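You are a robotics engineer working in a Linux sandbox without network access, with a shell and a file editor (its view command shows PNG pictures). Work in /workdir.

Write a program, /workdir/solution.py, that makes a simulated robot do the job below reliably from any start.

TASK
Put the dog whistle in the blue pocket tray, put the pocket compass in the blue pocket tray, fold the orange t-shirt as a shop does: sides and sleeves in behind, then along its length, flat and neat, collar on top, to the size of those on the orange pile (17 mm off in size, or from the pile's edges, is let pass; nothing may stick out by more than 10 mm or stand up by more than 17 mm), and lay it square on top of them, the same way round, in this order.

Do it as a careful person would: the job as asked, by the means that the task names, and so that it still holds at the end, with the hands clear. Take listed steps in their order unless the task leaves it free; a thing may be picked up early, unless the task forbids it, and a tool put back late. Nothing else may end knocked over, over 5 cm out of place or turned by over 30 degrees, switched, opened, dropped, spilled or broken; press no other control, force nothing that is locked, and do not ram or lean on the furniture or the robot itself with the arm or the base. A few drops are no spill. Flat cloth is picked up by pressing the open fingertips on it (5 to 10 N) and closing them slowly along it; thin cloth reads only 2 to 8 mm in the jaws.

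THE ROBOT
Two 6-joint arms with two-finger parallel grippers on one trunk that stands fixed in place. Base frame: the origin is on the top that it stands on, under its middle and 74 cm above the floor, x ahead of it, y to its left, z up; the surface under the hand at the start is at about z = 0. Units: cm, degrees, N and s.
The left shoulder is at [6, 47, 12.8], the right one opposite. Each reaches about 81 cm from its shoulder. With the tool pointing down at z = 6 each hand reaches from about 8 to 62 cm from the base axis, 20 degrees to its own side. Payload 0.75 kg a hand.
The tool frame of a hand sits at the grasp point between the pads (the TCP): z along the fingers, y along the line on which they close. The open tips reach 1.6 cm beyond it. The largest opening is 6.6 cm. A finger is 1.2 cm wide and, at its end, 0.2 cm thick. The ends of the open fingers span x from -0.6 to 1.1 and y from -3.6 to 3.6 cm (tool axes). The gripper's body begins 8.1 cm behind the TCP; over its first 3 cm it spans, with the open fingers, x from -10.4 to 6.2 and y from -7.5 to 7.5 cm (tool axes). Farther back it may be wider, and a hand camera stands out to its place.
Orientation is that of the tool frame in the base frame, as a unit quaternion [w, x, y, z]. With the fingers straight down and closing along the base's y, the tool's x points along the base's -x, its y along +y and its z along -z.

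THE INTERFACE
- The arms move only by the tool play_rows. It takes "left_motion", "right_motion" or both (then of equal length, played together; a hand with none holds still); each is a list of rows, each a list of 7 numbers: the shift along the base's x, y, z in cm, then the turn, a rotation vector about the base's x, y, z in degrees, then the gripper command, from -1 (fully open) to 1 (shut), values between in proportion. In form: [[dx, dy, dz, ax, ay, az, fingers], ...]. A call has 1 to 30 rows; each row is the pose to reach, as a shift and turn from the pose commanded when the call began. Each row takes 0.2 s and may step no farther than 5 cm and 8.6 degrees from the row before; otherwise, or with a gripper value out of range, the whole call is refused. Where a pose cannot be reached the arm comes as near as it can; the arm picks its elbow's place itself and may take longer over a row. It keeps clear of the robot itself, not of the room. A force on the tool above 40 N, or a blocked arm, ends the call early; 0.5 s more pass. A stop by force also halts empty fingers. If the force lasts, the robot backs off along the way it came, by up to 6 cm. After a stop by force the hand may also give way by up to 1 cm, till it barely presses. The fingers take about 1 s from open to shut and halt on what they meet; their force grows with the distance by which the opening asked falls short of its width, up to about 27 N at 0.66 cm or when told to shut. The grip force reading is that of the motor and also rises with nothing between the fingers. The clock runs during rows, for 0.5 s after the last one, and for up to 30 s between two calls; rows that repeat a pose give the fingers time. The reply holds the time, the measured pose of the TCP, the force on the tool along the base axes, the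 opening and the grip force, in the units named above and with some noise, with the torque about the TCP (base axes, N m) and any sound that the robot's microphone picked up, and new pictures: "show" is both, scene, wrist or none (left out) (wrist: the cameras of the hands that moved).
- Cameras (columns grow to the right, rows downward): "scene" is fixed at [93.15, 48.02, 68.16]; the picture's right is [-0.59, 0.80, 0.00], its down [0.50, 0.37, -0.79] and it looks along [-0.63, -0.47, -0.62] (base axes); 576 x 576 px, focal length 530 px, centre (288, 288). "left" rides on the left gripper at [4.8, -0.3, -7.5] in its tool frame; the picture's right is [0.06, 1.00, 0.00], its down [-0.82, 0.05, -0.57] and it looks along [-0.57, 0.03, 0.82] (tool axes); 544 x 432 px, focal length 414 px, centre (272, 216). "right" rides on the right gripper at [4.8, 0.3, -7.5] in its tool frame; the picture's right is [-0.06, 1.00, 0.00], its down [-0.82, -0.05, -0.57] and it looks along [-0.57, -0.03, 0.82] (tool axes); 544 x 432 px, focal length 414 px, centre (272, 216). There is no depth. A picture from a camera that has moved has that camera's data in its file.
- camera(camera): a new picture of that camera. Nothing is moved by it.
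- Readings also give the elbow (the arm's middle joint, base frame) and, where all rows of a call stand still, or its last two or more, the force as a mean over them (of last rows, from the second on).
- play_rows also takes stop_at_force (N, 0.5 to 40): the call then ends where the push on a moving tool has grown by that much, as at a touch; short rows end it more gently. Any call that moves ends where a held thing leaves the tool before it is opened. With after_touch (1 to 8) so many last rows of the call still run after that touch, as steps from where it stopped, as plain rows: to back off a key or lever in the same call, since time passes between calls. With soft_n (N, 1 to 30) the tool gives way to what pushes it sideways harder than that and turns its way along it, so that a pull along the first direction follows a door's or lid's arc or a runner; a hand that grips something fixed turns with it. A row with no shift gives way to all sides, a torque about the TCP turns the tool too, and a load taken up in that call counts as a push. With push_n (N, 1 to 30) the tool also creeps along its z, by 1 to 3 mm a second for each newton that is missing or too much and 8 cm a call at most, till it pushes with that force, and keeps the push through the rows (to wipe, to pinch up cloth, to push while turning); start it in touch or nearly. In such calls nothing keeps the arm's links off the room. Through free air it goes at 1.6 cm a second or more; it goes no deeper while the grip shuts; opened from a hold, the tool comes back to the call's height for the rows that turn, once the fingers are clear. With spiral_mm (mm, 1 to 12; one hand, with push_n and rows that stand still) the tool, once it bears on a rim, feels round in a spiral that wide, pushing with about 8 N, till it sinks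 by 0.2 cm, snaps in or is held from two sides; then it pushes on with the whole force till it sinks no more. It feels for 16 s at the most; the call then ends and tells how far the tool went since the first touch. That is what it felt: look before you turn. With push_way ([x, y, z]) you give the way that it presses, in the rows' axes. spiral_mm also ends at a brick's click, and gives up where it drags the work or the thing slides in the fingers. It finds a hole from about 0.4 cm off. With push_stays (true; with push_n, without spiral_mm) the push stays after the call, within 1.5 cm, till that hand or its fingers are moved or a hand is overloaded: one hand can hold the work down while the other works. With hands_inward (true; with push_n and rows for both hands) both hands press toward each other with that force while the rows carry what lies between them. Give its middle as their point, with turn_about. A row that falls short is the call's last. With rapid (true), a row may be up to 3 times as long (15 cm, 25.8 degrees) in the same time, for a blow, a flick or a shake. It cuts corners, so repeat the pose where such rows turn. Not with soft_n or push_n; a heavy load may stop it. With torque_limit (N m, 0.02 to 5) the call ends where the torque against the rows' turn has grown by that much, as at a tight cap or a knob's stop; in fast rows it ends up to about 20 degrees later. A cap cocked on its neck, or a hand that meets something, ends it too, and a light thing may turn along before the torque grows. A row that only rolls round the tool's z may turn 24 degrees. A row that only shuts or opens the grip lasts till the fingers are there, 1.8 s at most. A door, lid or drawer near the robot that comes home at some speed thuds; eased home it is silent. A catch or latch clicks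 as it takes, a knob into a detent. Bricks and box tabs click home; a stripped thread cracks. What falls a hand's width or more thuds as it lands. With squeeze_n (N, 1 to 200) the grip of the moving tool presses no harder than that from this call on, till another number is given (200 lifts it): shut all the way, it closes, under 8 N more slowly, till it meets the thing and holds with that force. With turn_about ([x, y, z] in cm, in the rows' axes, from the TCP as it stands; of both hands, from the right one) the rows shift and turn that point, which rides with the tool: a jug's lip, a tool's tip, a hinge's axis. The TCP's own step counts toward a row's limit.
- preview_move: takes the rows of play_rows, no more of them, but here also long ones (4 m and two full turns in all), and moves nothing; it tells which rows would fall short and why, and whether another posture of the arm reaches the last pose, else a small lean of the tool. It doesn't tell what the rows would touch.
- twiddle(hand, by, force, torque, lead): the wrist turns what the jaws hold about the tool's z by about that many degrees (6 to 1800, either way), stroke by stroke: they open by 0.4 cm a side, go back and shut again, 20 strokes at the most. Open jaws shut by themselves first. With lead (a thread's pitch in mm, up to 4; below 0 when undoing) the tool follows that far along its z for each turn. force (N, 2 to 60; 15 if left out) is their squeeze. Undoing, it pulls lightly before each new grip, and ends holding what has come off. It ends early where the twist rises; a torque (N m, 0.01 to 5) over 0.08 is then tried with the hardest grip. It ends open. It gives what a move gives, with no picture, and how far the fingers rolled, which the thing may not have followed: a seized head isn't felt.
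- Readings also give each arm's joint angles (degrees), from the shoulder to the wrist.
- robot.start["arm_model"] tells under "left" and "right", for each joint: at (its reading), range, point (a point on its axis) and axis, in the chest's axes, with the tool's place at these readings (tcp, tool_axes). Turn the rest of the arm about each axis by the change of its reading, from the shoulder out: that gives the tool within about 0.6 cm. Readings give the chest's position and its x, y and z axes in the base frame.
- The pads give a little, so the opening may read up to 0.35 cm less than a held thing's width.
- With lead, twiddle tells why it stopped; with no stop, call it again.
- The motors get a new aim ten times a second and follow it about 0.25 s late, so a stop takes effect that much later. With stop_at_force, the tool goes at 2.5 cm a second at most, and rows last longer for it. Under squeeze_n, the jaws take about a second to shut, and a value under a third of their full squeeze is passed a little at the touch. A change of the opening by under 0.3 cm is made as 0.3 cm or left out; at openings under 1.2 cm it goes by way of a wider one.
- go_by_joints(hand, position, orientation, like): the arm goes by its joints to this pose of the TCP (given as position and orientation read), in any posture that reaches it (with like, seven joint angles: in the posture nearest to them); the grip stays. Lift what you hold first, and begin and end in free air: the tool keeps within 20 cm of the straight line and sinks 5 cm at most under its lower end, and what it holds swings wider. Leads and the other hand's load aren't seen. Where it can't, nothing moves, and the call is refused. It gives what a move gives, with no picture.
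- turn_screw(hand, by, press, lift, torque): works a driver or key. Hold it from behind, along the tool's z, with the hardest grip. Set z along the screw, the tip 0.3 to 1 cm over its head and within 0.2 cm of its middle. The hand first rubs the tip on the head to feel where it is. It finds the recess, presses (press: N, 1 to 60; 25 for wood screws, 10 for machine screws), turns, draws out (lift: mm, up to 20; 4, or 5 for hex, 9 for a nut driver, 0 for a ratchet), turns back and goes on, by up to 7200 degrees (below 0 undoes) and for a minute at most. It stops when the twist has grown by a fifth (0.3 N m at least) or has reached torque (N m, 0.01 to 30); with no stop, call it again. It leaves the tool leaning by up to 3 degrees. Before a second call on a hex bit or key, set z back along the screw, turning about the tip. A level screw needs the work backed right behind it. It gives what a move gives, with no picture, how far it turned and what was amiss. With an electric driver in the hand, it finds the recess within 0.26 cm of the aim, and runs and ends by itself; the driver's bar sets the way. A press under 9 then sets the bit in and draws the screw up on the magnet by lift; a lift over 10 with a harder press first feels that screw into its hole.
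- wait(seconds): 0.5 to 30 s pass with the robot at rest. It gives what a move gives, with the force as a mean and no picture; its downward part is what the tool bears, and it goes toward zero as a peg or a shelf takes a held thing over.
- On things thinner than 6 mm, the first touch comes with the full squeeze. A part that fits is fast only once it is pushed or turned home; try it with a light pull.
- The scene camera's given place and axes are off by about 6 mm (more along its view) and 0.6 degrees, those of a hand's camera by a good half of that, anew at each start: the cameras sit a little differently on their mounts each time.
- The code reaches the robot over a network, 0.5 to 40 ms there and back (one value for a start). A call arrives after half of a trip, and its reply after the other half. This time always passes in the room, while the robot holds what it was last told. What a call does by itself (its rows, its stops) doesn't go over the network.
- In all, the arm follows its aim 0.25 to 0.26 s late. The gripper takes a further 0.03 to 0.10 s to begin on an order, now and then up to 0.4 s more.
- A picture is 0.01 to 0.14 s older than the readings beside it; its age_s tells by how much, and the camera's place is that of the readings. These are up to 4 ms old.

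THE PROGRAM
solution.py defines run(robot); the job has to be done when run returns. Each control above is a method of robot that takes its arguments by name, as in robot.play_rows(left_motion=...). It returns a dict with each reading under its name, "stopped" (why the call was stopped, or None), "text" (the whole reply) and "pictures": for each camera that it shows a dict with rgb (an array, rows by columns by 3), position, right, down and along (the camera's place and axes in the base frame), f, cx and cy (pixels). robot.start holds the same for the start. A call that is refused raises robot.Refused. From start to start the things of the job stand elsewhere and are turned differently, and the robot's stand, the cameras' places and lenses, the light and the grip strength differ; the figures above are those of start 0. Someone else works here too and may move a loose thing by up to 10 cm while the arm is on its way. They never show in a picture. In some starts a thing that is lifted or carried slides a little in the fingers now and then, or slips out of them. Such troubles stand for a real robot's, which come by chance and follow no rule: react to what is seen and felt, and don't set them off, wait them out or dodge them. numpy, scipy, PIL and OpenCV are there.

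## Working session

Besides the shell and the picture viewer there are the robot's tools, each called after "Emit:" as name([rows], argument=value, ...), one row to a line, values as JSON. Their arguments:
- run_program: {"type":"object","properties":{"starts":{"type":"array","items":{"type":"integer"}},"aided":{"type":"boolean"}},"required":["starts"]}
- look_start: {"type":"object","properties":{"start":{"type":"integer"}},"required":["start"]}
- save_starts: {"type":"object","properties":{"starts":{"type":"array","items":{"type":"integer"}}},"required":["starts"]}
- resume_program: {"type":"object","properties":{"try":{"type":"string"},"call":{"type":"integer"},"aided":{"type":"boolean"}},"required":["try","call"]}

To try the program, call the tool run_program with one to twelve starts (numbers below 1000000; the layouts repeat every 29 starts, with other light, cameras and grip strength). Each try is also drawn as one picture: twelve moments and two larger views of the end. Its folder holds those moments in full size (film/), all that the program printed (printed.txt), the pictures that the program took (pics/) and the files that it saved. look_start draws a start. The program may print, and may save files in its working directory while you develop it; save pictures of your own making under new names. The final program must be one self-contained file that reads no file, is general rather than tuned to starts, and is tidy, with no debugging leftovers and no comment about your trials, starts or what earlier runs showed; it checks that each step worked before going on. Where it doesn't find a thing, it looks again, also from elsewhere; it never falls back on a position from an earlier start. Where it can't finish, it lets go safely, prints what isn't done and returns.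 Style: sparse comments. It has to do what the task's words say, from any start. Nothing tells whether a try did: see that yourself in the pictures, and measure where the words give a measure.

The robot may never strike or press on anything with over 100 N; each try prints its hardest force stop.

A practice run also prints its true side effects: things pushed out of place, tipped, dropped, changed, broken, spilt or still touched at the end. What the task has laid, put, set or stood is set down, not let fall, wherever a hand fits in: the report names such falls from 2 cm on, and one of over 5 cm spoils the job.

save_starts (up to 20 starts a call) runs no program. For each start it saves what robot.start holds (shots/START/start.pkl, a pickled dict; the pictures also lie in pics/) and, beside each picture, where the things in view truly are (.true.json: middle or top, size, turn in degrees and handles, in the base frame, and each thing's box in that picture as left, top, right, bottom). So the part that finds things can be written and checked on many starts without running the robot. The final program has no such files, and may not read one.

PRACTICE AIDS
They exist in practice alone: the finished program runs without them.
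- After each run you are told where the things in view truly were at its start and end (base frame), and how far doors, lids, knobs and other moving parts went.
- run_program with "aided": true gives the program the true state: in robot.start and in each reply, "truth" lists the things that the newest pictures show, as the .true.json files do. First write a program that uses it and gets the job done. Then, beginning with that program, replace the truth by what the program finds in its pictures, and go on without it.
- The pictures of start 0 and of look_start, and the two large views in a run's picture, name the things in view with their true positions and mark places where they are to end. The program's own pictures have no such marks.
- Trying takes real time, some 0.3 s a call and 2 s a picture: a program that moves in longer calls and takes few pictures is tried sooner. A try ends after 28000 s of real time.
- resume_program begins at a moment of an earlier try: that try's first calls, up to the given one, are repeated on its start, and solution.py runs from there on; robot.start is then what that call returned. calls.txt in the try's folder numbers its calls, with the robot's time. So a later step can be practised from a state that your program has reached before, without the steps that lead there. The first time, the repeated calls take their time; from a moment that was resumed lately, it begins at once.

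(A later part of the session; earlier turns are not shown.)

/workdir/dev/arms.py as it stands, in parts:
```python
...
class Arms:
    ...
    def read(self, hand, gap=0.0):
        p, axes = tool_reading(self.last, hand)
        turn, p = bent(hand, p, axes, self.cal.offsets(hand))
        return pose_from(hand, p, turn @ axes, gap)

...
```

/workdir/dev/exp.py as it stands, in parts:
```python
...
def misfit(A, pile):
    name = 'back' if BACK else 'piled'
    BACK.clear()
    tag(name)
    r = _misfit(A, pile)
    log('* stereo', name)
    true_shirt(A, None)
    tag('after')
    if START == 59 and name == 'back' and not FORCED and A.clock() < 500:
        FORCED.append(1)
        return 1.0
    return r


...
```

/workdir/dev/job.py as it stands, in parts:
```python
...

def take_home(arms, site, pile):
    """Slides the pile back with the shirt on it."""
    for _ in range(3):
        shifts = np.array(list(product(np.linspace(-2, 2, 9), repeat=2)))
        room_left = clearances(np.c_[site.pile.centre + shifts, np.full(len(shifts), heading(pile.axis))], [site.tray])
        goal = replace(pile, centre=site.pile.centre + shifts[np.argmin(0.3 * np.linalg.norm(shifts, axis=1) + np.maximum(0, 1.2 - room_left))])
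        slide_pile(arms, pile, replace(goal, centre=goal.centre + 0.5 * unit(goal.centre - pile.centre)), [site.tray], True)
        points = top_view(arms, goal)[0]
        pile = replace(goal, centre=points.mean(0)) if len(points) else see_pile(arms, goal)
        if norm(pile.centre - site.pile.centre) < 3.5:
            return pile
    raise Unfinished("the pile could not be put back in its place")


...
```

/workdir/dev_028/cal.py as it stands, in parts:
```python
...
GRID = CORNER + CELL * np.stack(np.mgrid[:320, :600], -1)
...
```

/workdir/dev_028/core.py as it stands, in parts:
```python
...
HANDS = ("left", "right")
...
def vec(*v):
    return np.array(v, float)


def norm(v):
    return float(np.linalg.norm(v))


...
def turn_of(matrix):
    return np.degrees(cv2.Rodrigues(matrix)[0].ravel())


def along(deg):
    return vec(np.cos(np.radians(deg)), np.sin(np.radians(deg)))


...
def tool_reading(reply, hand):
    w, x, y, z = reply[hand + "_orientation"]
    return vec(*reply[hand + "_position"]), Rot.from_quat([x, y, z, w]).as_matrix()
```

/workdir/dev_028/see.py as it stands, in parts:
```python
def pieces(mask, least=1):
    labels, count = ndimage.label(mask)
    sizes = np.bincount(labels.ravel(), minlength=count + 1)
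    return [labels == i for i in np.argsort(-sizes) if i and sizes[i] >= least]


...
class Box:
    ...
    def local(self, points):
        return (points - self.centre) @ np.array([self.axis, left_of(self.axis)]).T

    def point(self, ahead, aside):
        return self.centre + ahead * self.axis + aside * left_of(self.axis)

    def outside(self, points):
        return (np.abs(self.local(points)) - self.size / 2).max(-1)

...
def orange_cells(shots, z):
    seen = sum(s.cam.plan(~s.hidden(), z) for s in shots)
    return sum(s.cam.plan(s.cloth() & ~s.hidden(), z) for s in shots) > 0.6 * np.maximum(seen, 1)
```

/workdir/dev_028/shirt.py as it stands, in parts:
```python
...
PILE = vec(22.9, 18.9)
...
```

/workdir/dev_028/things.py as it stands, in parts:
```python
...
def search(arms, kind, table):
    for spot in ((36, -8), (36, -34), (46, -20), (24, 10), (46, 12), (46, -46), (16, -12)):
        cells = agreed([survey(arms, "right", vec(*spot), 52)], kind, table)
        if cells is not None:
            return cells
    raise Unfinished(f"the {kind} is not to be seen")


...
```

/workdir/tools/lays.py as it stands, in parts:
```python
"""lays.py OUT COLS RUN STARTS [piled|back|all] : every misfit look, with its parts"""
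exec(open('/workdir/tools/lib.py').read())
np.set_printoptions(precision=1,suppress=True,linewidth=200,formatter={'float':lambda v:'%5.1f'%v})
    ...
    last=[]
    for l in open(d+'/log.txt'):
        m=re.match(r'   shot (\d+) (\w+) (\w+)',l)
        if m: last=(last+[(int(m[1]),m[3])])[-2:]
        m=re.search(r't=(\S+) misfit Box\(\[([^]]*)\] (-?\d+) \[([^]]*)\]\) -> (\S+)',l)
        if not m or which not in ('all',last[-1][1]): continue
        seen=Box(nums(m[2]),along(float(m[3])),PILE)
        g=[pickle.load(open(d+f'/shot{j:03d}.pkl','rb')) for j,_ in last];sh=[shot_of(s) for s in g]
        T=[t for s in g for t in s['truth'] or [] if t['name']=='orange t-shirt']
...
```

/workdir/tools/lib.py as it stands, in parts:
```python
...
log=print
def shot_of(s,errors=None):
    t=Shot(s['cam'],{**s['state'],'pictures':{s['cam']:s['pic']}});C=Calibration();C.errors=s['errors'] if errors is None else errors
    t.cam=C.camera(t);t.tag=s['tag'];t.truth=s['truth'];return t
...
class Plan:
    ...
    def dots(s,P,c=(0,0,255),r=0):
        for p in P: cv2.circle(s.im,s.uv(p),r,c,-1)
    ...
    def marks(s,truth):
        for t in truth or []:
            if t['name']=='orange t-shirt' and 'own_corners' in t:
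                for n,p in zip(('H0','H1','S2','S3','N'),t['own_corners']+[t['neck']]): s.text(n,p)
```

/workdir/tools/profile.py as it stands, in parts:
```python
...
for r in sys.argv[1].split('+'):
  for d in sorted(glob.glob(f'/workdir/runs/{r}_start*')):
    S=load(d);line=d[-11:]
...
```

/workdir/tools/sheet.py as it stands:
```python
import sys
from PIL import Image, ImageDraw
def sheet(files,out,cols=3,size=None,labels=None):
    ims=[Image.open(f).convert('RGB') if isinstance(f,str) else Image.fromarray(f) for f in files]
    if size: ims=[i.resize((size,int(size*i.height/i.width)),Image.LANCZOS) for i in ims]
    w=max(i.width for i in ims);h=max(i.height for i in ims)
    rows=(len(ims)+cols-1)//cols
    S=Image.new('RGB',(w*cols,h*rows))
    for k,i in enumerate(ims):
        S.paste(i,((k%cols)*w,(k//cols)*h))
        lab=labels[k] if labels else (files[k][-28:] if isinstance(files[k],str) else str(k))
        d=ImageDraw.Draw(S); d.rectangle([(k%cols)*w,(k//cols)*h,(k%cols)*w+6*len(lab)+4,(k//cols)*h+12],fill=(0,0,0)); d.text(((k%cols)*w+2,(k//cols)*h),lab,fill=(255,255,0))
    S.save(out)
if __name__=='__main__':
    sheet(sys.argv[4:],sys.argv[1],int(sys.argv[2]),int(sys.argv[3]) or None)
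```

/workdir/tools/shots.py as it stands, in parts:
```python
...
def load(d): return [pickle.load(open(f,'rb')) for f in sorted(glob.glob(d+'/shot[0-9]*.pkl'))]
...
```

View /workdir/view/a.png

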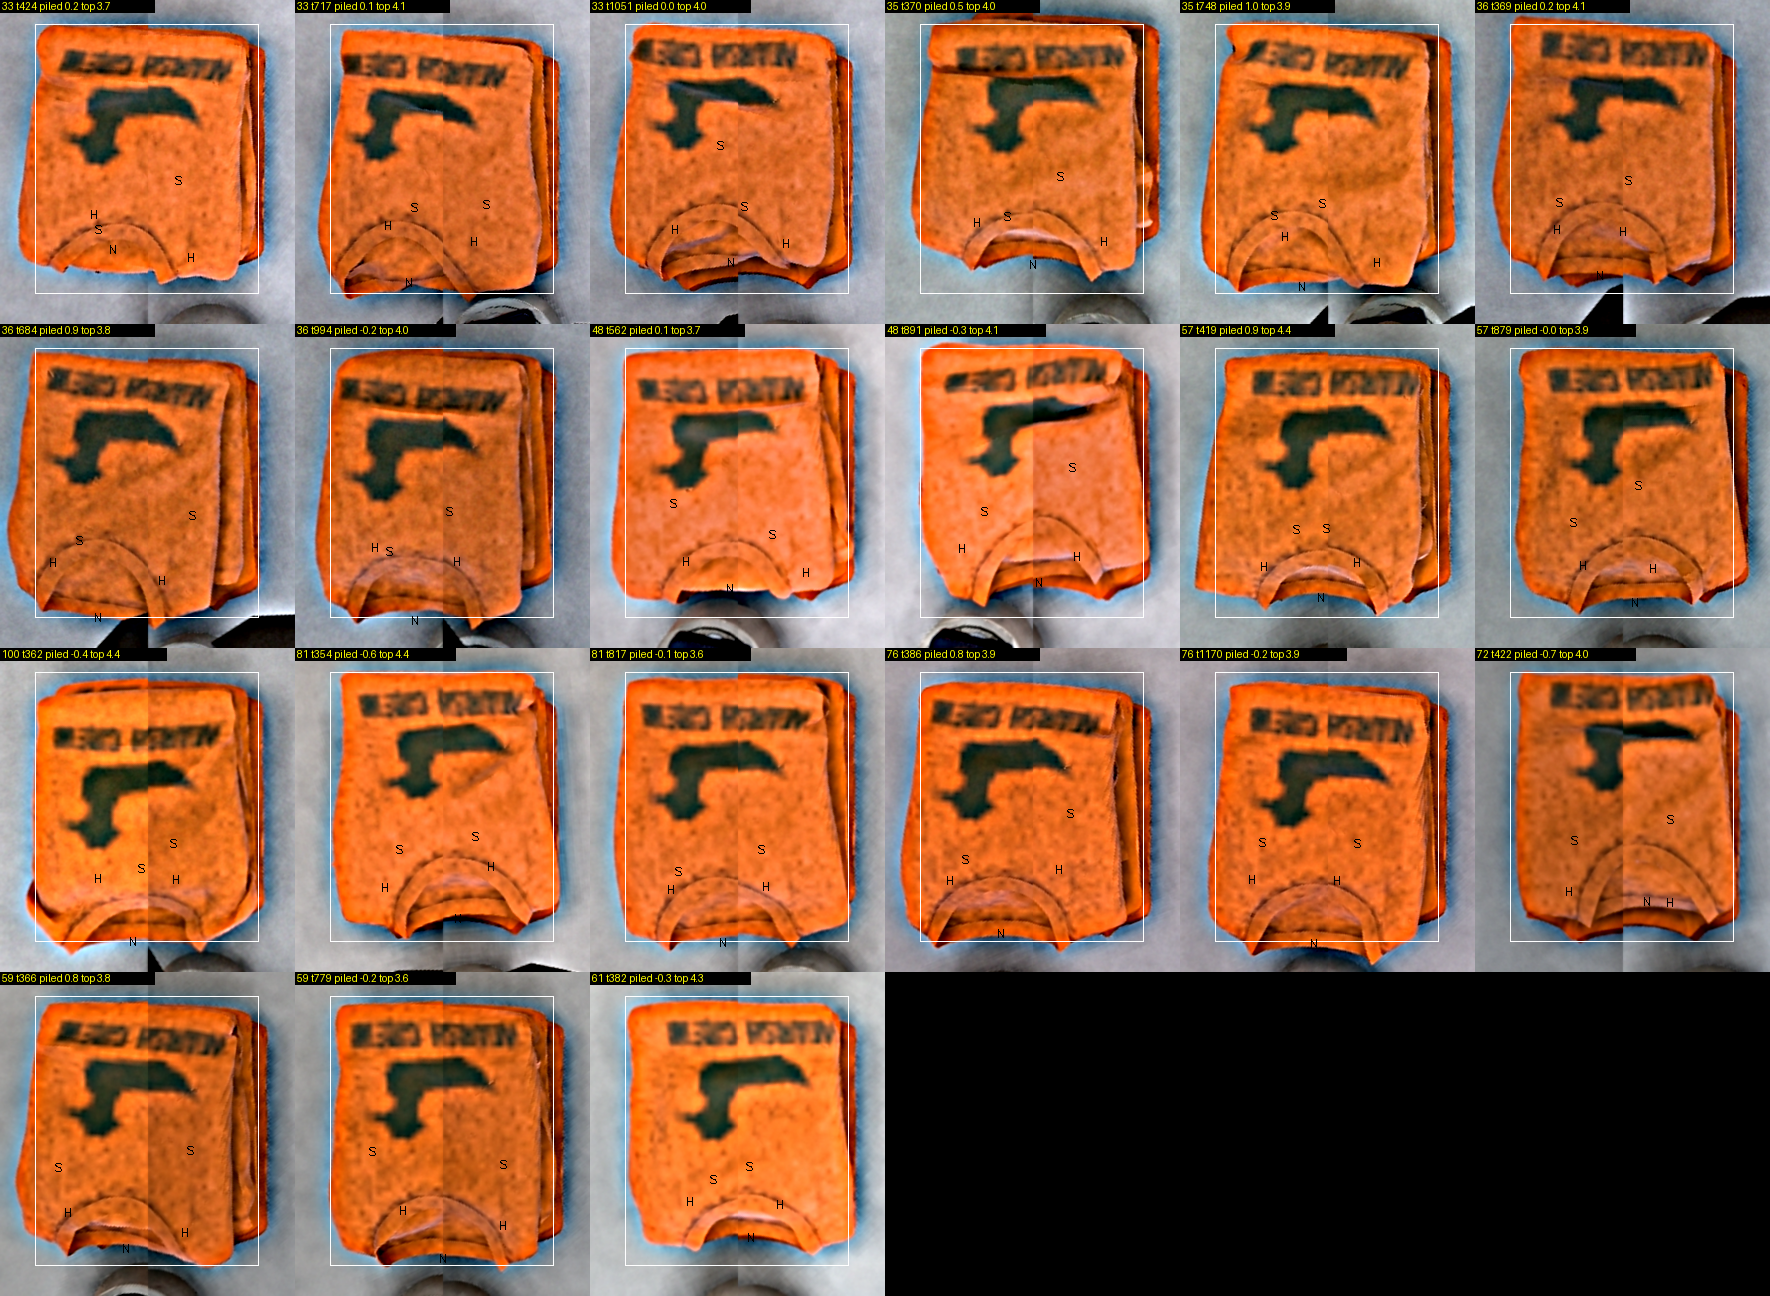

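```bash
cd /workdir; PX=0.07 OMP_NUM_THREADS=1 python tools/lays.py view/a.png 4 029 33,35,36,48,57,100,81,76,72,59,61 back
```

```text
33 t1089 back -0.5 top 3.5       seen [-11.1  11.1  10.0   9.7  19.6   0.5   0.1] true [-10.1  12.0  10.3   9.4]
35 t788 back -0.1 top 3.2        seen [-11.8  11.4  10.4  10.2  20.5   0.6   0.1] true [-11.2  11.9  10.3  10.2]
36 t1034 back -0.3 top 3.6       seen [-12.6  11.0   9.7   9.3  19.0   0.4   0.2] true [-12.2  11.4  10.1   8.9]
48 t930 back -0.1 top 3.2        seen [-11.5  11.0  10.0  10.3  20.3   0.6   0.8] true [-10.1  12.4   9.8  10.5]
57 t923 back -0.2 top 3.2        seen [-11.8  11.0   9.8  10.2  20.0   0.4   0.7] true [-11.3  11.5   8.9  11.1]
100 t408 back -0.7 top 3.7       seen [-11.8  11.2   9.5   9.5  19.0   0.4   0.1] true [-12.3  10.7   9.5   9.5]
81 t392 back -0.0 top 3.2        seen [-11.9  11.1   9.6  10.1  19.8   0.8   1.0] true [-11.6  11.4   9.3  10.4]
81 t864 back -0.6 top 2.9        seen [-11.8  11.2   9.6   9.9  19.5   0.4   0.2] true [-12.3  10.9   9.9   9.7]
76 t1210 back 0.1 top 3.5        seen [-12.2  11.6  10.0   9.4  19.5   1.1   0.1] true [-13.1  10.8  10.2   9.3]
72 t458 back -0.5 top 3.6        seen [-11.3  11.1   9.7   9.6  19.3   0.4   0.5] true [-11.0  11.4   9.0  10.4]
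59 t823 back -0.5 top 3.2        seen [-11.7  11.4   9.2   9.7  18.9   0.5   0.4] true [-12.4  10.7   8.9  10.0]
61 t427 back -0.1 top 3.3        seen [-11.3  10.8   9.6   9.9  19.5   0.4   0.9] true [-11.1  11.0   9.4  10.1]
```

View /workdir/view/a.png

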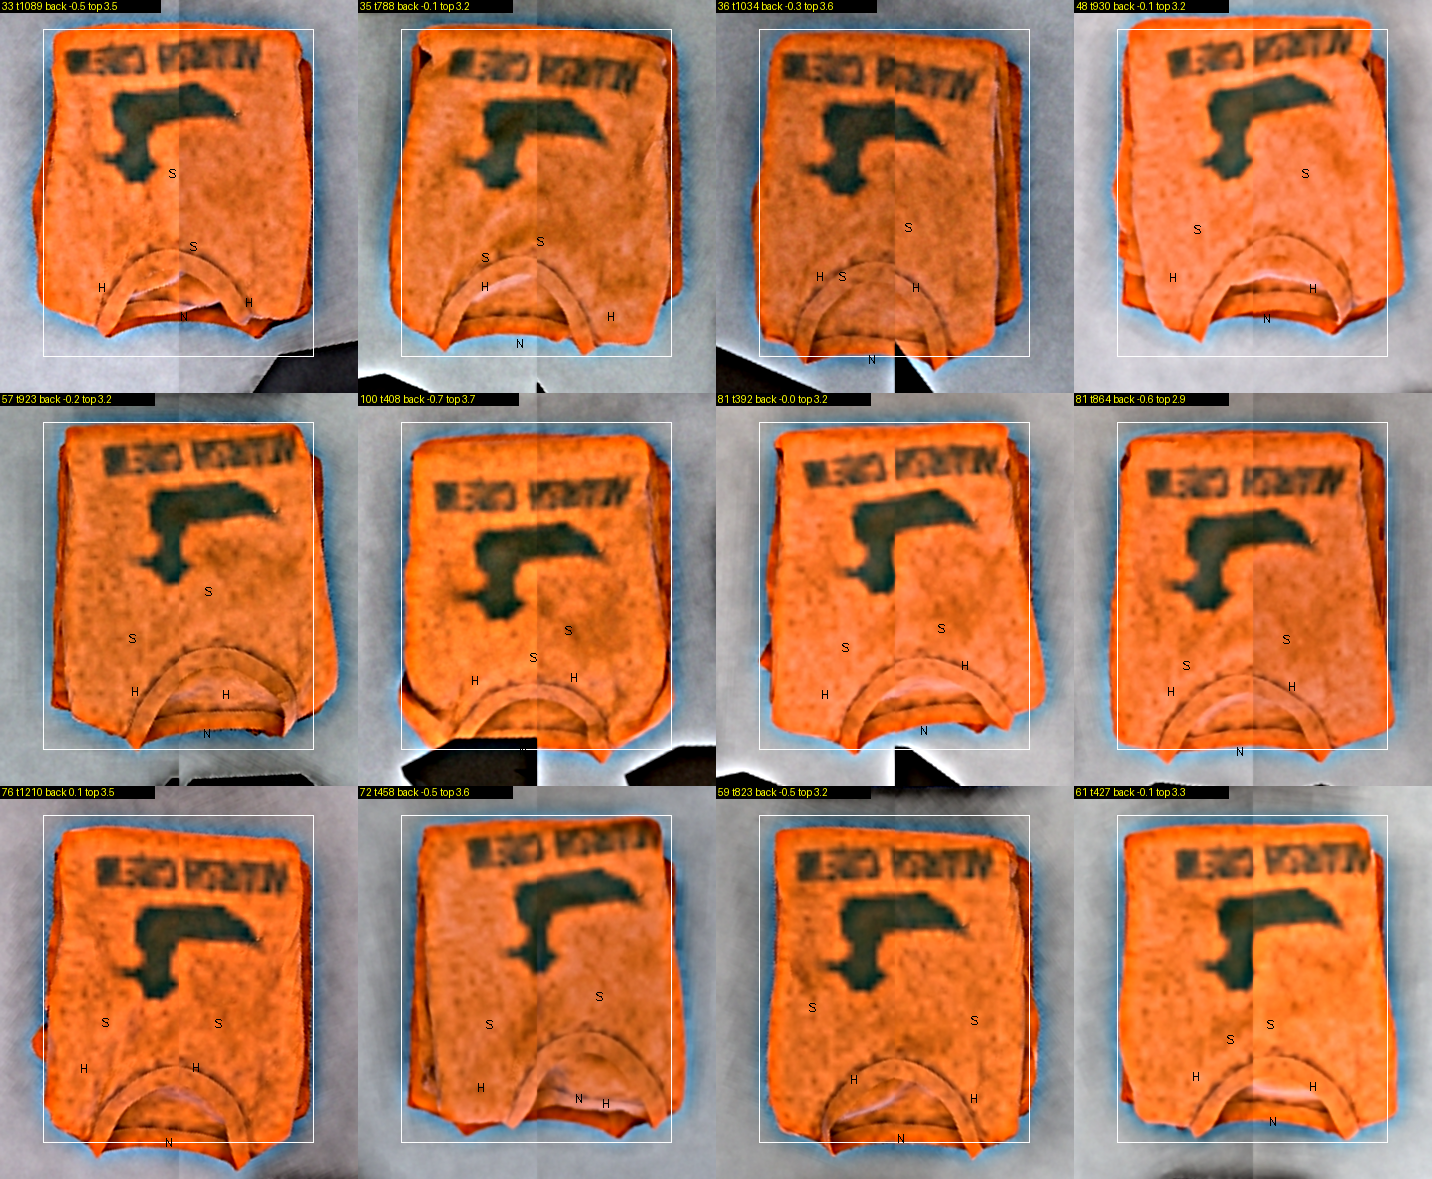

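```bash
cd /workdir; cat > /tmp/pn.py <<'E'
exec(open('/workdir/tools/lib.py').read())
np.set_printoptions(precision=1,suppress=True,linewidth=200,formatter={'float':lambda v:'%5.1f'%v})
def nums(s): return np.array([float(x) for x in s.split()])
Z=float(sys.argv[1])
def parts(shots,pile):
    cells = [c for c in pieces(orange_cells(shots, Z), 200) if pile.outside(GRID[c]).min() < 8]
    cloth = pile.local(GRID[sum(cells, np.zeros(GRID.shape[:2], bool))])
    edges = [[(side*cloth[np.abs(cloth[:, 0] - ahead) < 0.5, 1]).max(initial=0) for ahead in range(-8, 10)] for side in (1,-1)]
    st=[]
    for e in edges:
        k=np.polyfit(range(18),e,1);r=e-np.polyval(k,range(18));st.append(r.max()-np.median(r))
    return np.array([cloth[:,0].min(),cloth[:,0].max(),cloth[:,1].max(),-cloth[:,1].min(),np.ptp(cloth[:,1]),*(max(edge) - np.median(edge) for edge in edges),*st])
R=[]
for r in sys.argv[2].split('+'):
  for d in sorted(glob.glob(f'/workdir/runs/{r}_start*')):
    L=open(d+'/log.txt').read().split('\n');last=[];box={};line=''
    for i,l in enumerate(L):
        m=re.match(r'   shot (\d+) (\w+) (\w+)',l)
        if m: last=(last+[(int(m[1]),m[3])])[-2:]
        if l.startswith('* stereo') and last[-1][1] in ('piled','back'):
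            name=last[-1][1]
            if r=='029': m=re.search(r'Box\(\[([^]]*)\] (-?\d+) ',L[i-1])
            elif name=='piled': m=re.search(r'Box\(\[([^]]*)\] (-?\d+) ',[x for x in L[:i] if ' misfit ' in x][-1])
            else: m=re.search(r'-> Box\(\[([^]]*)\] (-?\d+) ',[x for x in L[:i] if ' take_home ' in x][-1])
            seen=Box(nums(m[1]),along(float(m[2])),PILE)
            if name=='piled' and r=='029': seen=replace(seen,centre=seen.point(0,-.65))
            g=[pickle.load(open(d+f'/shot{j:03d}.pkl','rb')) for j,_ in last];sh=[shot_of(s) for s in g]
            P={round(t['centre'][2]):Box(vec(*t['centre'][:2]),along(t['yaw']-90),PILE) for s in g for t in s['truth'] or [] if t['name'].startswith('folded')}
            if name=='piled':
                a=parts(sh,seen);print(f"\n{d[-12:].replace('_start','/')[-7:]:7}",a[[0,1,2,3,4,5,6]],end='')
            else:
                b=parts(sh,P[3]);c=parts(sh,seen);print(' true',b[:4],'own',c[4:],end='');R.append(b[:4]-a[:4])
print('\n',np.mean(R,0),np.std(R,0))
E
(OMP_NUM_THREADS=1 python /tmp/pn.py 4.6 027+028 > /tmp/o1.txt & OMP_NUM_THREADS=1 python /tmp/pn.py 4.6 029 > /tmp/o2.txt; wait); cat /tmp/o1.txt /tmp/o2.txt
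```

```text
/027/29 [-12.9  10.4   9.9   9.5  19.4   0.6   0.4] true [-13.0  10.6   9.8   9.8] own [ 19.7   0.6   0.4   0.2   0.2]
/027/30 [-11.9  10.6   9.3   9.4  18.8   0.2   0.2] true [-12.0  10.4   9.2   9.7] own [ 18.8   0.3   0.4   0.1   0.1]
/027/31 [-11.3  10.7  10.1  10.5  20.6   0.4   0.7] true [-10.7  11.4   9.6  10.8] own [ 20.4   0.5   0.9   0.3   0.2]
/027/32 [-11.4  10.8  10.3   9.4  19.8   0.5   0.2] true [-12.2  10.9  10.1   9.8] own [ 19.9   0.4   0.4   0.3   0.2]
/027/34 [-11.3  11.0   9.4  10.0  19.4   0.3   0.6] true [-11.0  11.5   9.1  10.9] own [ 19.9   0.4   0.8   0.1   0.2]
/027/37 [-11.3  10.9  10.3   9.8  20.2   0.4   0.3] true [-10.4  11.5   9.9  10.2] own [ 20.1   0.8   0.2   0.5   0.2]
/027/38 [-11.1  10.7   9.6   9.7  19.2   0.5   0.2] true [-11.6  11.0   9.2  11.0] own [ 20.2   0.8   0.5   0.7   0.1]
/027/39 [-12.4  10.5  10.7   9.3  20.0   0.7   0.4] true [-12.4  10.5   9.4  10.6] own [ 19.9   0.4   0.7   0.3   0.4]
/027/40 [-12.6  10.5   9.8   9.2  19.0   1.0   0.4] true [-12.0  11.2   8.9  10.0] own [ 18.9   0.9   0.2   0.5   0.1]
/027/41 [-11.2  11.0  10.4   9.6  20.0   1.0   0.3] true [-10.8  11.4  10.3  10.0] own [ 20.3   0.7   0.4   0.2   0.3]
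/027/49 [-11.0  11.0  10.9   9.5  20.4   0.7   0.4] true [-11.6  10.9  10.3   9.3] own [ 19.5   0.3   0.5   0.2   0.4]
/027/56 [-10.9  10.9  10.1  10.2  20.3   0.8   1.2] true [-11.3  10.6   9.1  11.4] own [ 20.6   0.9   0.7   0.3   0.5]
/028/44 [-10.5  11.9   9.4  10.2  19.6   0.2   0.5] true [-10.2  12.2   8.6  12.0] own [ 20.7   0.6   1.2   0.3   0.1]
/028/45 [-11.0  11.2   9.5  10.7  20.2   0.3   1.0] true [-10.7  11.6   8.8  11.4] own [ 20.2   0.4   0.9   0.3   0.2]
/028/46 [-11.3  11.4  10.2   9.8  20.0   0.3   0.4] true [-10.5  12.3   9.0  10.6] own [ 19.5   0.2   0.5   0.2   0.1]
/028/50 [-10.9  11.5  10.5  10.3  20.8   0.4   0.5] true [-11.4  11.4   9.6  10.4] own [ 20.2   0.2   0.8   0.3   0.3]
/028/51 [-11.3  11.4   9.9  10.0  19.9   0.3   0.6] true [-10.7  12.3  10.0  10.2] own [ 20.3   0.6   0.4   0.2   0.2]
/028/52 [-11.5  11.0   9.8   9.7  19.5   0.3   0.5] true [-11.1  11.3   9.1   9.7] own [ 18.7   0.4   0.2   0.2   0.3]
/028/53 [-11.1  11.3  10.9   9.0  19.9   0.5   0.2] true [-11.7  11.0  10.3   9.1] own [ 19.4   0.4   0.2   0.2   0.2]
/028/54 [-12.2  10.8  10.7  10.4  21.1   0.5   0.7] true [-11.9  11.4  10.4  10.7] own [ 21.1   0.4   0.9   0.2   0.6]
/028/55 [-11.5  11.0  10.8   9.8  20.6   0.5   0.8] true [-11.7  11.0   9.8   9.5] own [ 19.4   0.2   0.4   0.2   0.2]
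 [  0.1   0.3  -0.6   0.5] [  0.5   0.4   0.4   0.5]

029/100 [-12.4  11.2  10.7   9.3  20.0   0.7   0.2] true [-12.5  10.8   9.7   9.6] own [ 19.3   0.5   0.5   0.2   0.1]
/029/33 [-11.0  11.1  11.2   9.4  20.6   0.6   0.1]
/029/33 [-12.4  11.2  11.1   9.3  20.4   1.1   0.2]
/029/33 [-11.1  11.5  10.9   9.3  20.2   0.5   0.1] true [-10.1  12.1  10.3   9.4] own [ 19.7   0.5   0.2   0.5   0.2]
/029/35 [-11.4  11.4  10.6  10.2  20.9   0.6   0.3]
/029/35 [-11.9  11.2  11.8   9.4  21.2   0.9   0.1] true [-11.4  12.0  10.4   9.9] own [ 20.5   0.7   0.3   0.3   0.2]
/029/36 [-11.2  11.6  11.0   9.9  20.9   0.8   0.7]
/029/36 [-12.6  11.0  12.2   9.4  21.6   1.0   0.3]
/029/36 [-13.3  10.8  10.8   9.3  20.1   0.7   0.1] true [-12.4  11.5  10.2   8.7] own [ 18.9   0.5   0.3   0.5   0.2]
/029/48 [-10.9  11.0  10.9   9.9  20.8   0.5   0.3]
/029/48 [-11.1  11.5   9.8   9.9  19.7   0.2   0.2] true [-10.4  12.5   9.8  10.5] own [ 20.3   0.6   0.8   0.5   0.2]
/029/57 [-11.2  10.9  11.6   9.9  21.5   0.6   0.3]
/029/57 [-11.7  11.3   9.8  10.1  19.9   0.5   0.3] true [-11.6  11.6   8.8  11.0] own [ 19.8   0.3   0.7   0.1   0.2]
/029/59 [-11.8  10.8  11.5   9.7  21.2   0.8   0.3]
/029/59 [-11.9  10.9  10.1  10.0  20.1   0.4   0.5] true [-12.4  10.8   9.0  10.0] own [ 18.9   0.5   0.4   0.2   0.2]
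/029/61 [-10.4  11.0   9.9   9.9  19.8   0.5   0.3] true [-11.1  11.0   9.4  10.1] own [ 19.5   0.2   0.8   0.2   0.3]
/029/72 [-11.4  11.6   9.7   9.5  19.2   0.1   0.4] true [-11.0  11.4   8.5  10.4] own [ 18.9   0.2   0.5   0.2   0.1]
/029/76 [-11.8  11.3  11.3  10.0  21.3   0.6   0.3]
/029/76 [-13.0  11.1  10.3   9.9  20.3   0.6   0.3] true [-13.4  10.9  10.2   9.3] own [ 19.5   1.0   0.2   0.8   0.1]
/029/81 [-11.4  11.4   9.8   9.5  19.2   0.4   0.6] true [-11.8  11.4   9.3  10.4] own [ 19.8   0.8   1.0   0.4   0.1]
/029/81 [-12.5  10.8  11.1   9.4  20.5   0.4   0.2] true [-12.3  11.0  10.1   9.7] own [ 19.8   0.4   0.8   0.2   0.2]
 [  0.1   0.2  -0.7   0.3] [  0.6   0.4   0.4   0.5]
```

```bash
cd /workdir; cat tools/final.py; grep -n -B14 "shake_out.*FAILED" runs/029_start48/log.txt | cut -c1-200 | head -50
```

```text
"""final.py OUT COLS RUN STARTS TAGREGEX: top view and height map of tagged stereo pairs, in the frame of the true pile (or packet)"""
exec(open('/workdir/tools/lib.py').read())
def relief_on(shots,G,px,zs,win=0.6):
    ims=[]
    for s in shots:
        g=np.log(s.rgb.astype(np.float32).mean(-1)+4);k=s.cam.f/norm(s.cam.p-at(G.mean((0,1)),4))
        ims.append((blur(g,max(.5,.1*k))-blur(g,.5*k),(~s.hidden()).astype(np.float32)))
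    vol=[]
    for z in zs:
        P=[]
        for s,(b,m) in zip(shots,ims):
            u=np.clip(s.cam.pixel(G,z),-9,9999).astype(np.float32)
            a=cv2.remap(b,u[...,0],u[...,1],cv2.INTER_LINEAR);w=cv2.remap(m,u[...,0],u[...,1],cv2.INTER_LINEAR)
            P.append(np.clip(a/(np.sqrt(blur(a*a,win/px))+1e-4),-2,2)*w)
        vol.append(sum(blur(P[i]*P[j],win/px) for i in range(len(P)) for j in range(i)))
    vol=np.array(vol);return zs[vol.argmax(0)],vol.max(0)
if __name__=='__main__':
    out,cols,run,starts,tag=sys.argv[1:6];ims=[];labs=[];px=.11
    for r in run.split('+'):
      for d in dirs(r,starts):
        S=load(d)
        for name in sorted({s['tag'] for s in S if re.search(tag,s['tag'])},key=lambda t:[s['tag'] for s in S].index(t)):
            g=[s for s in S if s['tag']==name];w=[s for s in g if s['cam']!='scene'][:3]
            T=[t for s in g for t in s['truth'] or [] if t['name']=='orange t-shirt']
            if len(w)<2: continue
            on=name not in('packet',);base=4.2*on
            if on:
                P=[t for s in g for t in s['truth'] or [] if t['name'].startswith('folded') and t['centre'][2]>2]
                box=Box(vec(*P[0]['centre'][:2]),along(P[0]['yaw']-90),PILE)
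            else: box=Box(vec(*T[0]['centre'][:2]),vec(1,0),PILE)
            a,b=np.meshgrid(np.arange(16,-16,-px),np.arange(14,-14,-px),indexing='ij')
            G=box.centre+a[...,None]*box.axis+b[...,None]*left_of(box.axis)
            sh=[shot_of(s) for s in w];z,sc=relief_on(sh,G,px,np.arange(-.2,base+7,.2))
            im=[cv2.remap(s.rgb,*np.moveaxis(s.cam.pixel(G,base+1.5).astype(np.float32),-1,0),cv2.INTER_CUBIC) for s in sh[:2]]
            im=np.where((b>0)[...,None],*(im if sh[0].cam.p[1]>sh[1].cam.p[1] else im[::-1])).copy()
            c=cv2.applyColorMap(np.uint8(np.clip((z-base)/5,0,1)*255),cv2.COLORMAP_JET)[...,::-1].copy();c[sc<.2]=0
            q=np.int32([((14-s*9.45)/px,(16-t*11.45)/px) for s,t in((1,1),(1,-1),(-1,-1),(-1,1))])
            for i in(im,c): cv2.polylines(i,[q],True,(255,255,255) if i is c else (0,0,255))
            inner=(np.abs(a)<9)&(np.abs(b)<7.5)&(sc>.2)
            ims+=[im,c];labs+=[d.split('/')[-1].replace('_start','/')+' '+name,f"top {T[0]['top_z']-base:.1f} med {np.median(z[inner])-base:.1f}" if T else '']
    contact(ims,out,int(cols),None,labs)
112- t=238.1 r=1218 move l p=[22.1 37.7 11.8] e=[-0.   0.3  0.3] tr=[ 0.3 -0.1  0.1] F=[ 1.  1. -8.] w=1.83 | r p=[ 18.9 -12.4  11.9] e=[-0.1 -0.1  0.3] tr=[0.7 0.4 1.1] F=[-0.  0. -7.] w=1.78
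113-* t=214.0 lay_by_cuffs {Grip([21.1 35.9]) Grip([39.2 -5.3])} -> None
114- t=240.9 r=1226 move l p=[13.7 15.8 52.2] e=[-0.1  0.8  0.4] tr=[ 0.3 -0.4 -0. ] F=[  1.   7. -18.] w=6.57 | r p=[ 23.5 -40.1  32.5] e=[-0.5 -0.1  0.5] tr=[0.9 0.4 0.9] F=[ 2.  0. -6.] w=6.59
115-   shot 23 left cuffs1 t=241.9
116- t=245.1 r=1235 move l p=[23.3 41.4 32.6] e=[-0.7 -0.6  0.6] tr=[ 0.6 -0.2 -0.3] F=[ 3. -2.  8.] w=6.57 | r p=[ 20.7 -15.6  47.9] e=[-0.  -0.5  0.2] tr=[0.9 0.6 0.8] F=[ -7.  -8. -14.] w=6.59
117-   shot 24 right cuffs1 t=246.2
118-* t=238.1 look_over [32. 10.] -> Sheet(area 563 ink 0)
119-*    lie Lie([19.4  0.9] 31) match 0.24 hem 0.00 Box([26.  12.6] 92 [49.7 21.6])
120-   shirt {'centre': [21.8, 9.0, 1.2], 'size': None, 'yaw': None, 'own_corners': [[35.0, -10.3, 0.3], [23.1, 2.6, 3.5], [19.4, 36.4, 0.1], [18.4, -10.6, 0.7]], 'neck': [27.5, 12.3, 0.8], 'lies_open
121-* t=246.2 as_spread Sheet(area 563 ink 0) -> None
122- t=255.0 r=1252 move l p=[20.3 36.   4.5] e=[ 0.3  0.  -0. ] tr=[ 0.5 -0.2 -0.3] F=[2. 1. 4.] w=4.21 | r p=[ 23.7 -39.9  32.3] e=[-0.3  0.1  0.3] tr=[1.  0.6 0.7] F=[6. 3. 8.] w=6.59
123- t=257.2 r=1273 push l p=[20.  34.4  1.7] e=[0. 0. 0.] tr=[ 0.5 -0.2 -0.3] F=[-7.  8. 10.] w=0.22
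124- t=262.7 r=1330 move l p=[33.3 -1.9 53.5] e=[0. 0. 0.] tr=[ 0.5 -0.2 -0.3] F=[-4.  6. -6.] w=0.22
125-    left hand out of reach, approached as far as the arm can: row 21 (row 21: the arm is stretched; short by 1.1 cm and 1.0 degrees)
126:* t=246.2 shake_out Grip([19.1 37.2]) FAILED an arm was stopped
--
131-* t=262.7 give_up_hold -> None
132- t=274.1 r=1445 move l p=[13.4 15.2 52.2] e=[-0.4  0.3  0.4] tr=[ 0.8 -0.4 -0.7] F=[ -0.   9. -18.] w=6.59 | r p=[ 23.9 -40.1  32.1] e=[-0.1 -0.1  0.1] tr=[1.2 0.6 0.5] F=[3. 2. 5.] w=6.59
133-   shot 25 left shake2 t=275.1
134- t=278.3 r=1452 move l p=[23.  42.  32.8] e=[-1.  -0.   0.8] tr=[ 1.2 -0.4 -1. ] F=[ 0. -1.  6.] w=6.59 | r p=[ 21.  -15.3  47.5] e=[ 0.3 -0.2 -0.2] tr=[1.1 0.7 0.6] F=[ -7.  -9. -14.] w=6.59
135-   shot 26 right shake2 t=279.4
136-* t=271.4 look_over [32. 10.] -> Sheet(area 261 ink 0)
137-*    lie Lie([63.8 12. ] 160) match 0.23 hem 0.50 Box([28.5 17.1] 157 [18.4 18. ])
138-   shirt {'centre': [27.6, 16.2, 2.9], 'size': None, 'yaw': None, 'own_corners': [[25.1, 23.8, 0.1], [34.8, 9.7, 2.3], [26.0, 16.2, 7.1], [28.7, 16.8, 0.3]], 'neck': [28.8, 23.8, 3.8], 'lies_open'
139-* t=279.4 as_spread Sheet(area 261 ink 0) -> None
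140- t=297.2 r=1488 move l p=[20.5 13.7  4.9] e=[0.1 0.1 0.5] tr=[ 1.2 -0.4 -1. ] F=[ 1. -2.  5.] w=4.17 | r p=[ 23.6 -39.8  31.9] e=[-0.4  0.2 -0.1] tr=[1.3 0.6 0.7] F=[6. 3. 8.] w=6.59
141- t=299.6 r=1514 push l p=[21.5 14.7  1.9] e=[0. 0. 0.] tr=[ 1.2 -0.4 -1. ] F=[  3. -11.   6.] w=0.36
142- t=309.7 r=1627 move l p=[33.9 52.3  4.4] e=[-0.1  0.3  0.3] tr=[ 1.2 -0.4 -1. ] F=[ 1. -0.  6.] w=0.35
143- t=312.7 r=1654 move r p=[27.4 -1.  44.3] e=[ 0.1 -0.3  0.1] tr=[1.2 0.7 0.6] F=[ -7. -11. -13.] w=6.59
144-   shot 27 right shake3 t=313.7
145:* t=279.4 shake_out Grip([19.8 12.6]) FAILED the cloth is out of reach
--
303-* t=613.6 see_pile Box([ 30.2 -27.8] 30 [22.9 18.9]) -> Box([ 30.5 -27.5] 29 [22.9 18.9])
304-* t=602.7 bring_pile Box([18.1  0.8] 11 [22.9 18.9]) Box([ 30.2 -27.8] 30 [22.9 18.9]) (Box([ 54.8 -31.3] 96 [15.1 10.1])) -> Box([ 30.5 -27.5] 29 [22.9 18.9])
305- t=621.1 r=3414 move l p=[31.6 32.1 37.2] e=[-0.3  0.   0.1] tr=[ 3.7 -3.3 -0.2] F=[-4.  3. -6.] w=6.59 | r p=[ 23.9 -40.2  31.8] e=[-0.1 -0.2 -0.2] tr=[4.9 4.3 4.6] F=[6. 3. 7.] w=6.59
306-   shot 50 left bring2 t=622.1
307-* t=617.7 look_over [32. 32.] 46 -> Sheet(area 247 ink 18)
308-*    lie Lie([66.7 41.1] 200) match 0.19 hem 0.40 Box([31.7 36.8] 115 [18.5 17.4])
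309-   shirt {'centre': [31.3, 35.9, 3.0], 'size': None, 'yaw': None, 'own_corners': [[36.0, 35.6, 0.1], [30.0, 38.2, 0.2], [33.5, 33.4, 0.1], [26.7, 35.6, 1.0]], 'neck': [26.3, 37.9, 0.2], 'lies_open
310-   pile [29.7, -27.6, 3.1] 119.0
311-   pile [29.2, -28.1, 1.0] 117.0
312- t=630.5 r=3437 move l p=[23.6 36.4  4.3] e=[ 0.2 -0.2 -0.1] tr=[ 3.7 -3.3 -0.2] F=[ 0. -2.  7.] w=4.1 | r p=[ 23.7 -40.3  31.7] e=[-0.3 -0.3 -0.3] tr=[5.  4.4 4.7] F=[4. 1. 1.] w=6.59
313- t=632.7 r=3464 push l p=[25.3 37.   1.9] e=[0. 0. 0.] tr=[ 3.7 -3.3 -0.2] F=[-10.   2.  11.] w=0.29
314- t=642.6 r=3544 move l p=[33.9 52.   4.7] e=[-0.1 -0.   0.6] tr=[ 3.7 -3.3 -0.2] F=[2. 0. 5.] w=0.28
315- t=645.6 r=3566 move r p=[27.4 -1.  43.8] e=[ 0.1 -0.3 -0.4] tr=[5.  4.5 4.8] F=[ -7. -12. -11.] w=6.59
316-   shot 51 right shake5 t=646.6
317:* t=622.1 shake_out Grip([22.4 36.3]) FAILED the cloth is out of reach
```

```bash
cd /workdir; cat tools/states.py; cat > /tmp/ps.py <<'E'
exec(open('/workdir/tools/lib.py').read())
ims=[];labs=[]
for k in (48,57,81,33,35,36,76,59):
    d=f'/workdir/runs/029_start{k}';L=open(d+'/log.txt').read().split('\n');shots=[];off=False
    for l in L:
        m=re.match(r'   shot (\d+) (\w+) (\w+)',l)
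        if m: shots.append(int(m[1]))
        if ' take_off ' in l: off=True
        m=re.search(r't=(\S+) shake_out Grip\(\[\s*(\S+)\s+(\S+?)\s*\]\) (.*)',l)
        if m and (off or 'reach' in m[4]) and 'little' not in m[4]:
            off=False
            for j in shots[-2:]:
                s=pickle.load(open(d+f'/shot{j:03d}.pkl','rb'));p=Plan(shot_of(s),x=(12,52),y=(-8,58),px=3.3);p.marks(s['truth'])
                if j==shots[-2]: p.dots([vec(float(m[2]),float(m[3]))],r=3)
                ims.append(p.im);labs.append(f'{k} t{m[1]} {m[4][:6]}')
contact(ims,'/workdir/view/a.png',6,None,labs)
E
OMP_NUM_THREADS=1 python /tmp/ps.py
```

```text
"""states.py OUT COLS RUN STARTS TAGREGEX [px x0 x1 y0 y1]: one merged top-down view per tagged look (bundle looks are skipped)"""
exec(open('/workdir/tools/lib.py').read())
out,cols,run,starts,tag=sys.argv[1:6];px,x0,x1,y0,y1=[float(a) for a in sys.argv[6:]] or (3.6,0,62,-22,44)
ims=[];labs=[]
for r in run.split('+'):
  for d in dirs(r,starts):
    S=load(d);groups=[];cur=[]
    for l in open(d+'/log.txt'):
        m=re.match(r'   shot (\d+)',l)
        if m: cur.append(int(m[1]))
        elif l.startswith('* t='):
            if ' look_over' in l and cur: groups.append(cur)
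            cur=[]
    for g in groups:
        if not re.search(tag,S[g[-1]]['tag']): continue
        P=None
        for j in g[::-1]:
            sh=shot_of(S[j]);Q=Plan(sh,(x0,x1),(y0,y1),px)
            if P is None: P=Q;continue
            sh.rgb=np.repeat(255*np.uint8(~grown(sh.hidden(),4))[...,None],3,2);M=Plan(sh,(x0,x1),(y0,y1),px).im[...,0]>200
            P.im[M]=Q.im[M]
        P.marks(S[g[-1]]['truth']);ims.append(P.im);labs.append(f"{d.split('/')[-1].replace('_start','/')} #{g[0]} {S[g[-1]]['tag']}")
contact(ims,out,int(cols),None,labs)
```

View /workdir/view/a.png

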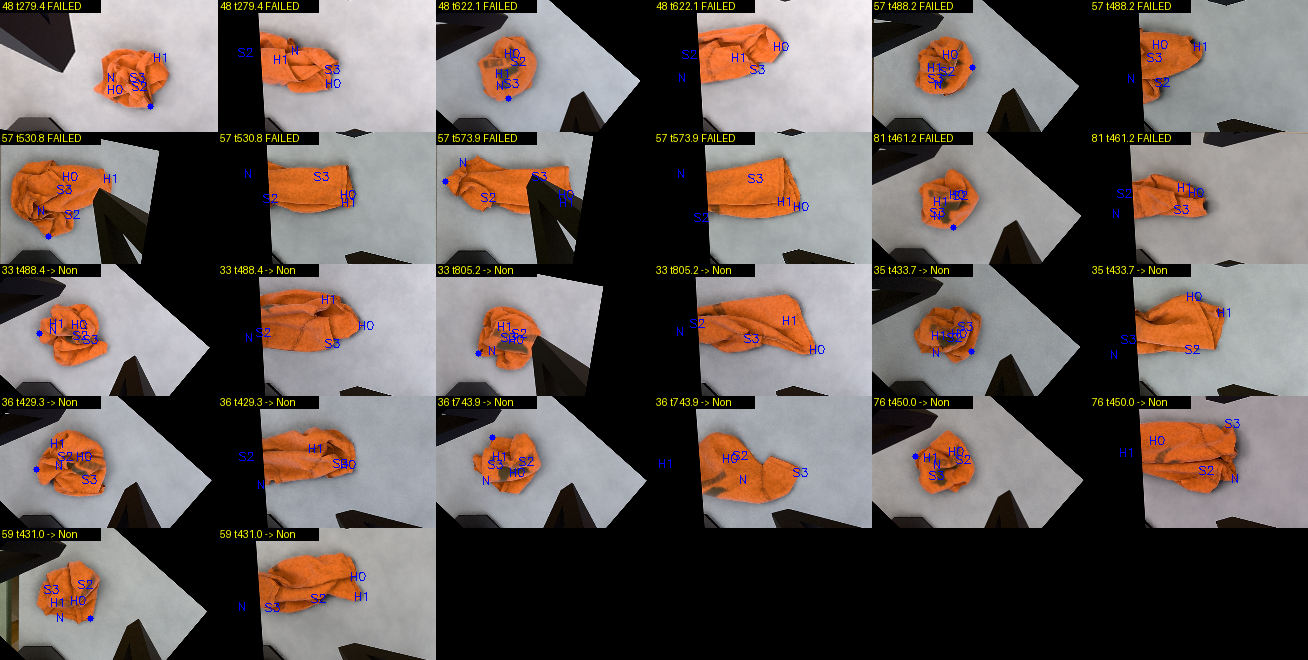

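```bash
cd /workdir; grep -B5 "FAILED a hand has too little" runs/029_start{76,33}/log.txt | cut -c24-210; OMP_NUM_THREADS=1 python tools/states.py view/a.png 7 029 76 'shake|hem|cuffs|bring' 3.4 0 62 -22 48
```

```text
t- t=630.3 r=3266 move l p=[33.5 52.1  4.5] e=[-0.5  0.1  0.4] tr=[ 3.3 -3.2  0.9] F=[ 1. -0.  5.] w=0.31
t- t=632.9 r=3286 move r p=[27.7 -0.9 44. ] e=[ 0.4 -0.1 -0.2] tr=[5.1 6.8 5.5] F=[ -7. -12. -13.] w=6.59
t-   shot 49 right shake4 t=633.9
t- t=637.2 r=3319 move r p=[25.9  9.   4.3] e=[-0.1 -0.1 -0.2] tr=[5.1 6.8 5.5] F=[1. 5. 3.] w=3.82
t- t=639.4 r=3334 push r p=[26.2 10.9  2. ] e=[0. 0. 0.] tr=[5.1 6.8 5.5] F=[ -3. -24.   7.] w=0.0
t:* t=604.4 shake_out Grip([37.6 19.6]) FAILED a hand has too little cloth in it

t-   pile [30.0, -38.1, 1.0] 99.0
t-* t=653.4 as_spread Sheet(area 607 ink 8) -> None
t- t=661.4 r=3389 move l p=[33.7 52.7  4.8] e=[-0.2 -0.3  0.4] tr=[ 3.7 -3.5  0.8] F=[ 1. -0.  5.] w=3.82 | r p=[26.7  9.8  4.2] e=[ 0.2  0.2 -0.3] tr=[5.9 7.3 6. ] F=[2. 6. 5.] w=3.78
t- t=662.8 r=3396 settle l p=[33.7 53.   4.3] e=[-0.1  0.1 -0.1] tr=[ 4.2 -3.1  0.8] F=[-8. -2.  1.] w=3.82 | r p=[26.4  9.5  3.3] e=[-0.  -0.  -1.2] tr=[5.8 7.5 6. ] F=[ -4. -20.  -2.] w
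t- t=665.0 r=3413 push l p=[33.5 52.2  1.5] e=[0. 0. 0.] tr=[ 4.2 -3.1  0.8] F=[8. 4. 6.] w=0.27 | r p=[26.6 11.7  2. ] e=[0. 0. 0.] tr=[5.8 7.5 6. ] F=[ -4. -24.   6.] w=0.0
t:* t=653.4 lay_by_cuffs {Grip([34.5 53.6]) Grip([25.8  8.9])} FAILED a hand has too little cloth in it

t-   shirt {'centre': [31.3, 34.8, 3.1], 'size': None, 'yaw': None, 'own_corners': [[30.8, 32.5, 0.1], [34.1, 36.4, 0.1], [32.4, 31.7, 1.5], [31.4, 34.9, 0.9]], 'neck': [27.4, 38.4, 0.2],
t-   pile [30.8, -39.1, 3.1] 66.0
t-   pile [29.9, -39.7, 1.0] 63.0
t- t=790.3 r=4193 move l p=[35.1 27.7  4.8] e=[0.1 0.1 0.4] tr=[ 4.3 -5.2  3.8] F=[ 3. -2.  5.] w=4.18 | r p=[ 23.9 -40.2  31.8] e=[-0.1 -0.2 -0.2] tr=[5.6 7.9 7.7] F=[-3. -3. -4.] w=6.6
t- t=792.5 r=4219 push l p=[34.3 28.6  2.8] e=[0. 0. 0.] tr=[ 4.3 -5.2  3.8] F=[11. -8.  6.] w=0.0
t:* t=780.1 shake_out Grip([35.7 26.8]) FAILED a hand has too little cloth in it
```

View /workdir/view/a.png

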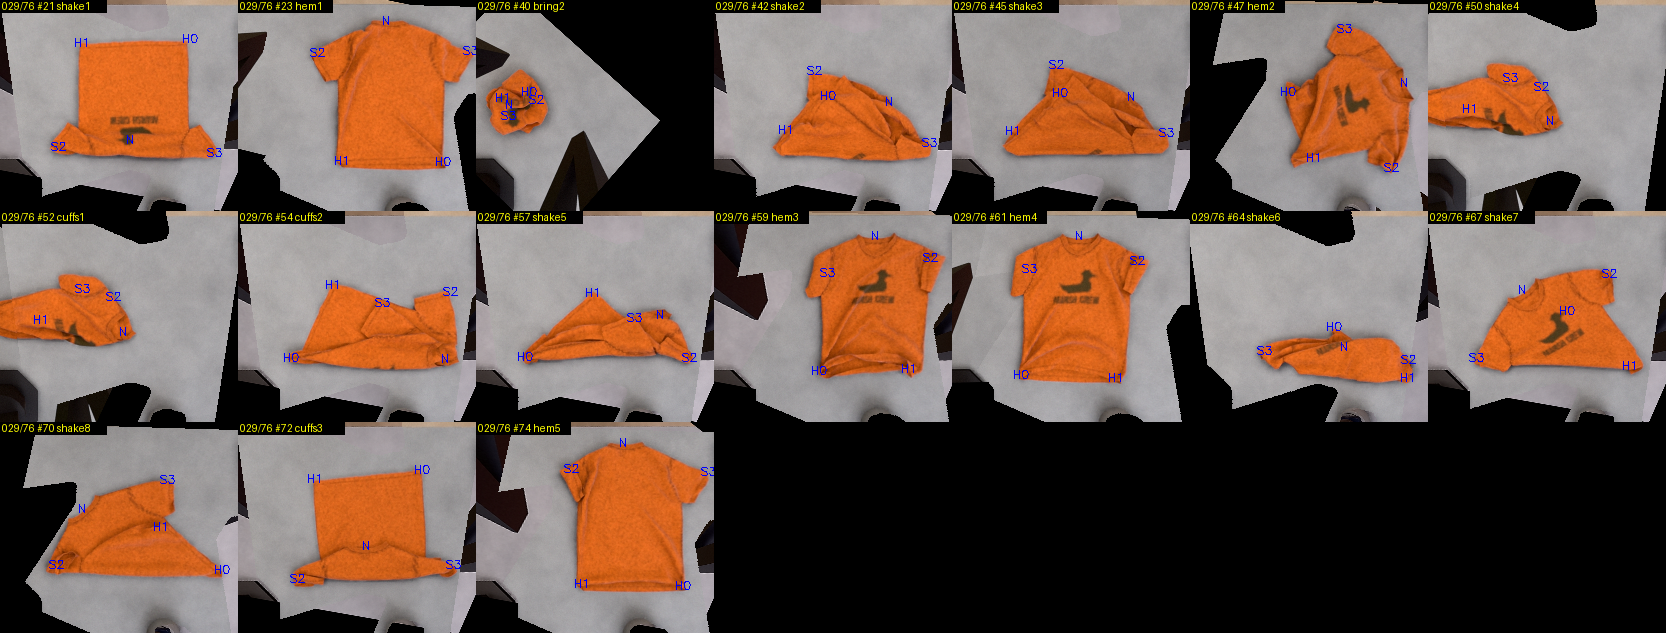

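```bash
cd /workdir; cat > /tmp/po.py <<'E'
exec(open('/workdir/tools/lib.py').read())
for k in (33,76,36):
    d=f'/workdir/runs/029_start{k}';n=len(glob.glob(d+'/shot*.pkl'));out=[]
    for j in range(14,n,9):
        s=pickle.load(open(d+f'/shot{j:03d}.pkl','rb'));a=pickle.load(open(d+f'/arms{j:03d}.pkl','rb'))
        out.append(f"{s['state']['clock']:.0f}:"+'/'.join('%.1f'%norm(turn_of(tool_reading(s['state'],h)[1]@a['sent'][h][1].T)) for h in HANDS))
    print(k,*out)
E
OMP_NUM_THREADS=1 python /tmp/po.py & sed -i "s/w=\[s for s in g if s\['cam'\]!='scene'\]\[:3\]/w=[s for s in g if s['cam']!='scene'][-2:]/" tools/final.py; OMP_NUM_THREADS=1 python tools/final.py view/a.png 6 029 33,35,36,100,76,72,59,61,48 back; wait
```

```text
33 98:0.8/2.9 248:0.6/1.3 370:2.9/1.0 488:1.1/0.8 634:2.5/1.1 731:1.1/1.3 885:0.7/0.7 984:1.2/1.1 1097:0.7/0.9
76 95:0.9/2.9 234:0.2/1.4 340:1.2/3.1 484:0.6/3.1 650:0.5/1.3 793:0.4/1.4 940:0.5/2.1 1066:1.1/2.4 1176:1.4/2.2
36 97:1.1/0.7 255:0.4/2.1 345:1.1/3.0 484:0.9/0.1 611:1.3/1.8 724:1.9/1.6 864:1.3/0.8 956:1.5/1.8
```

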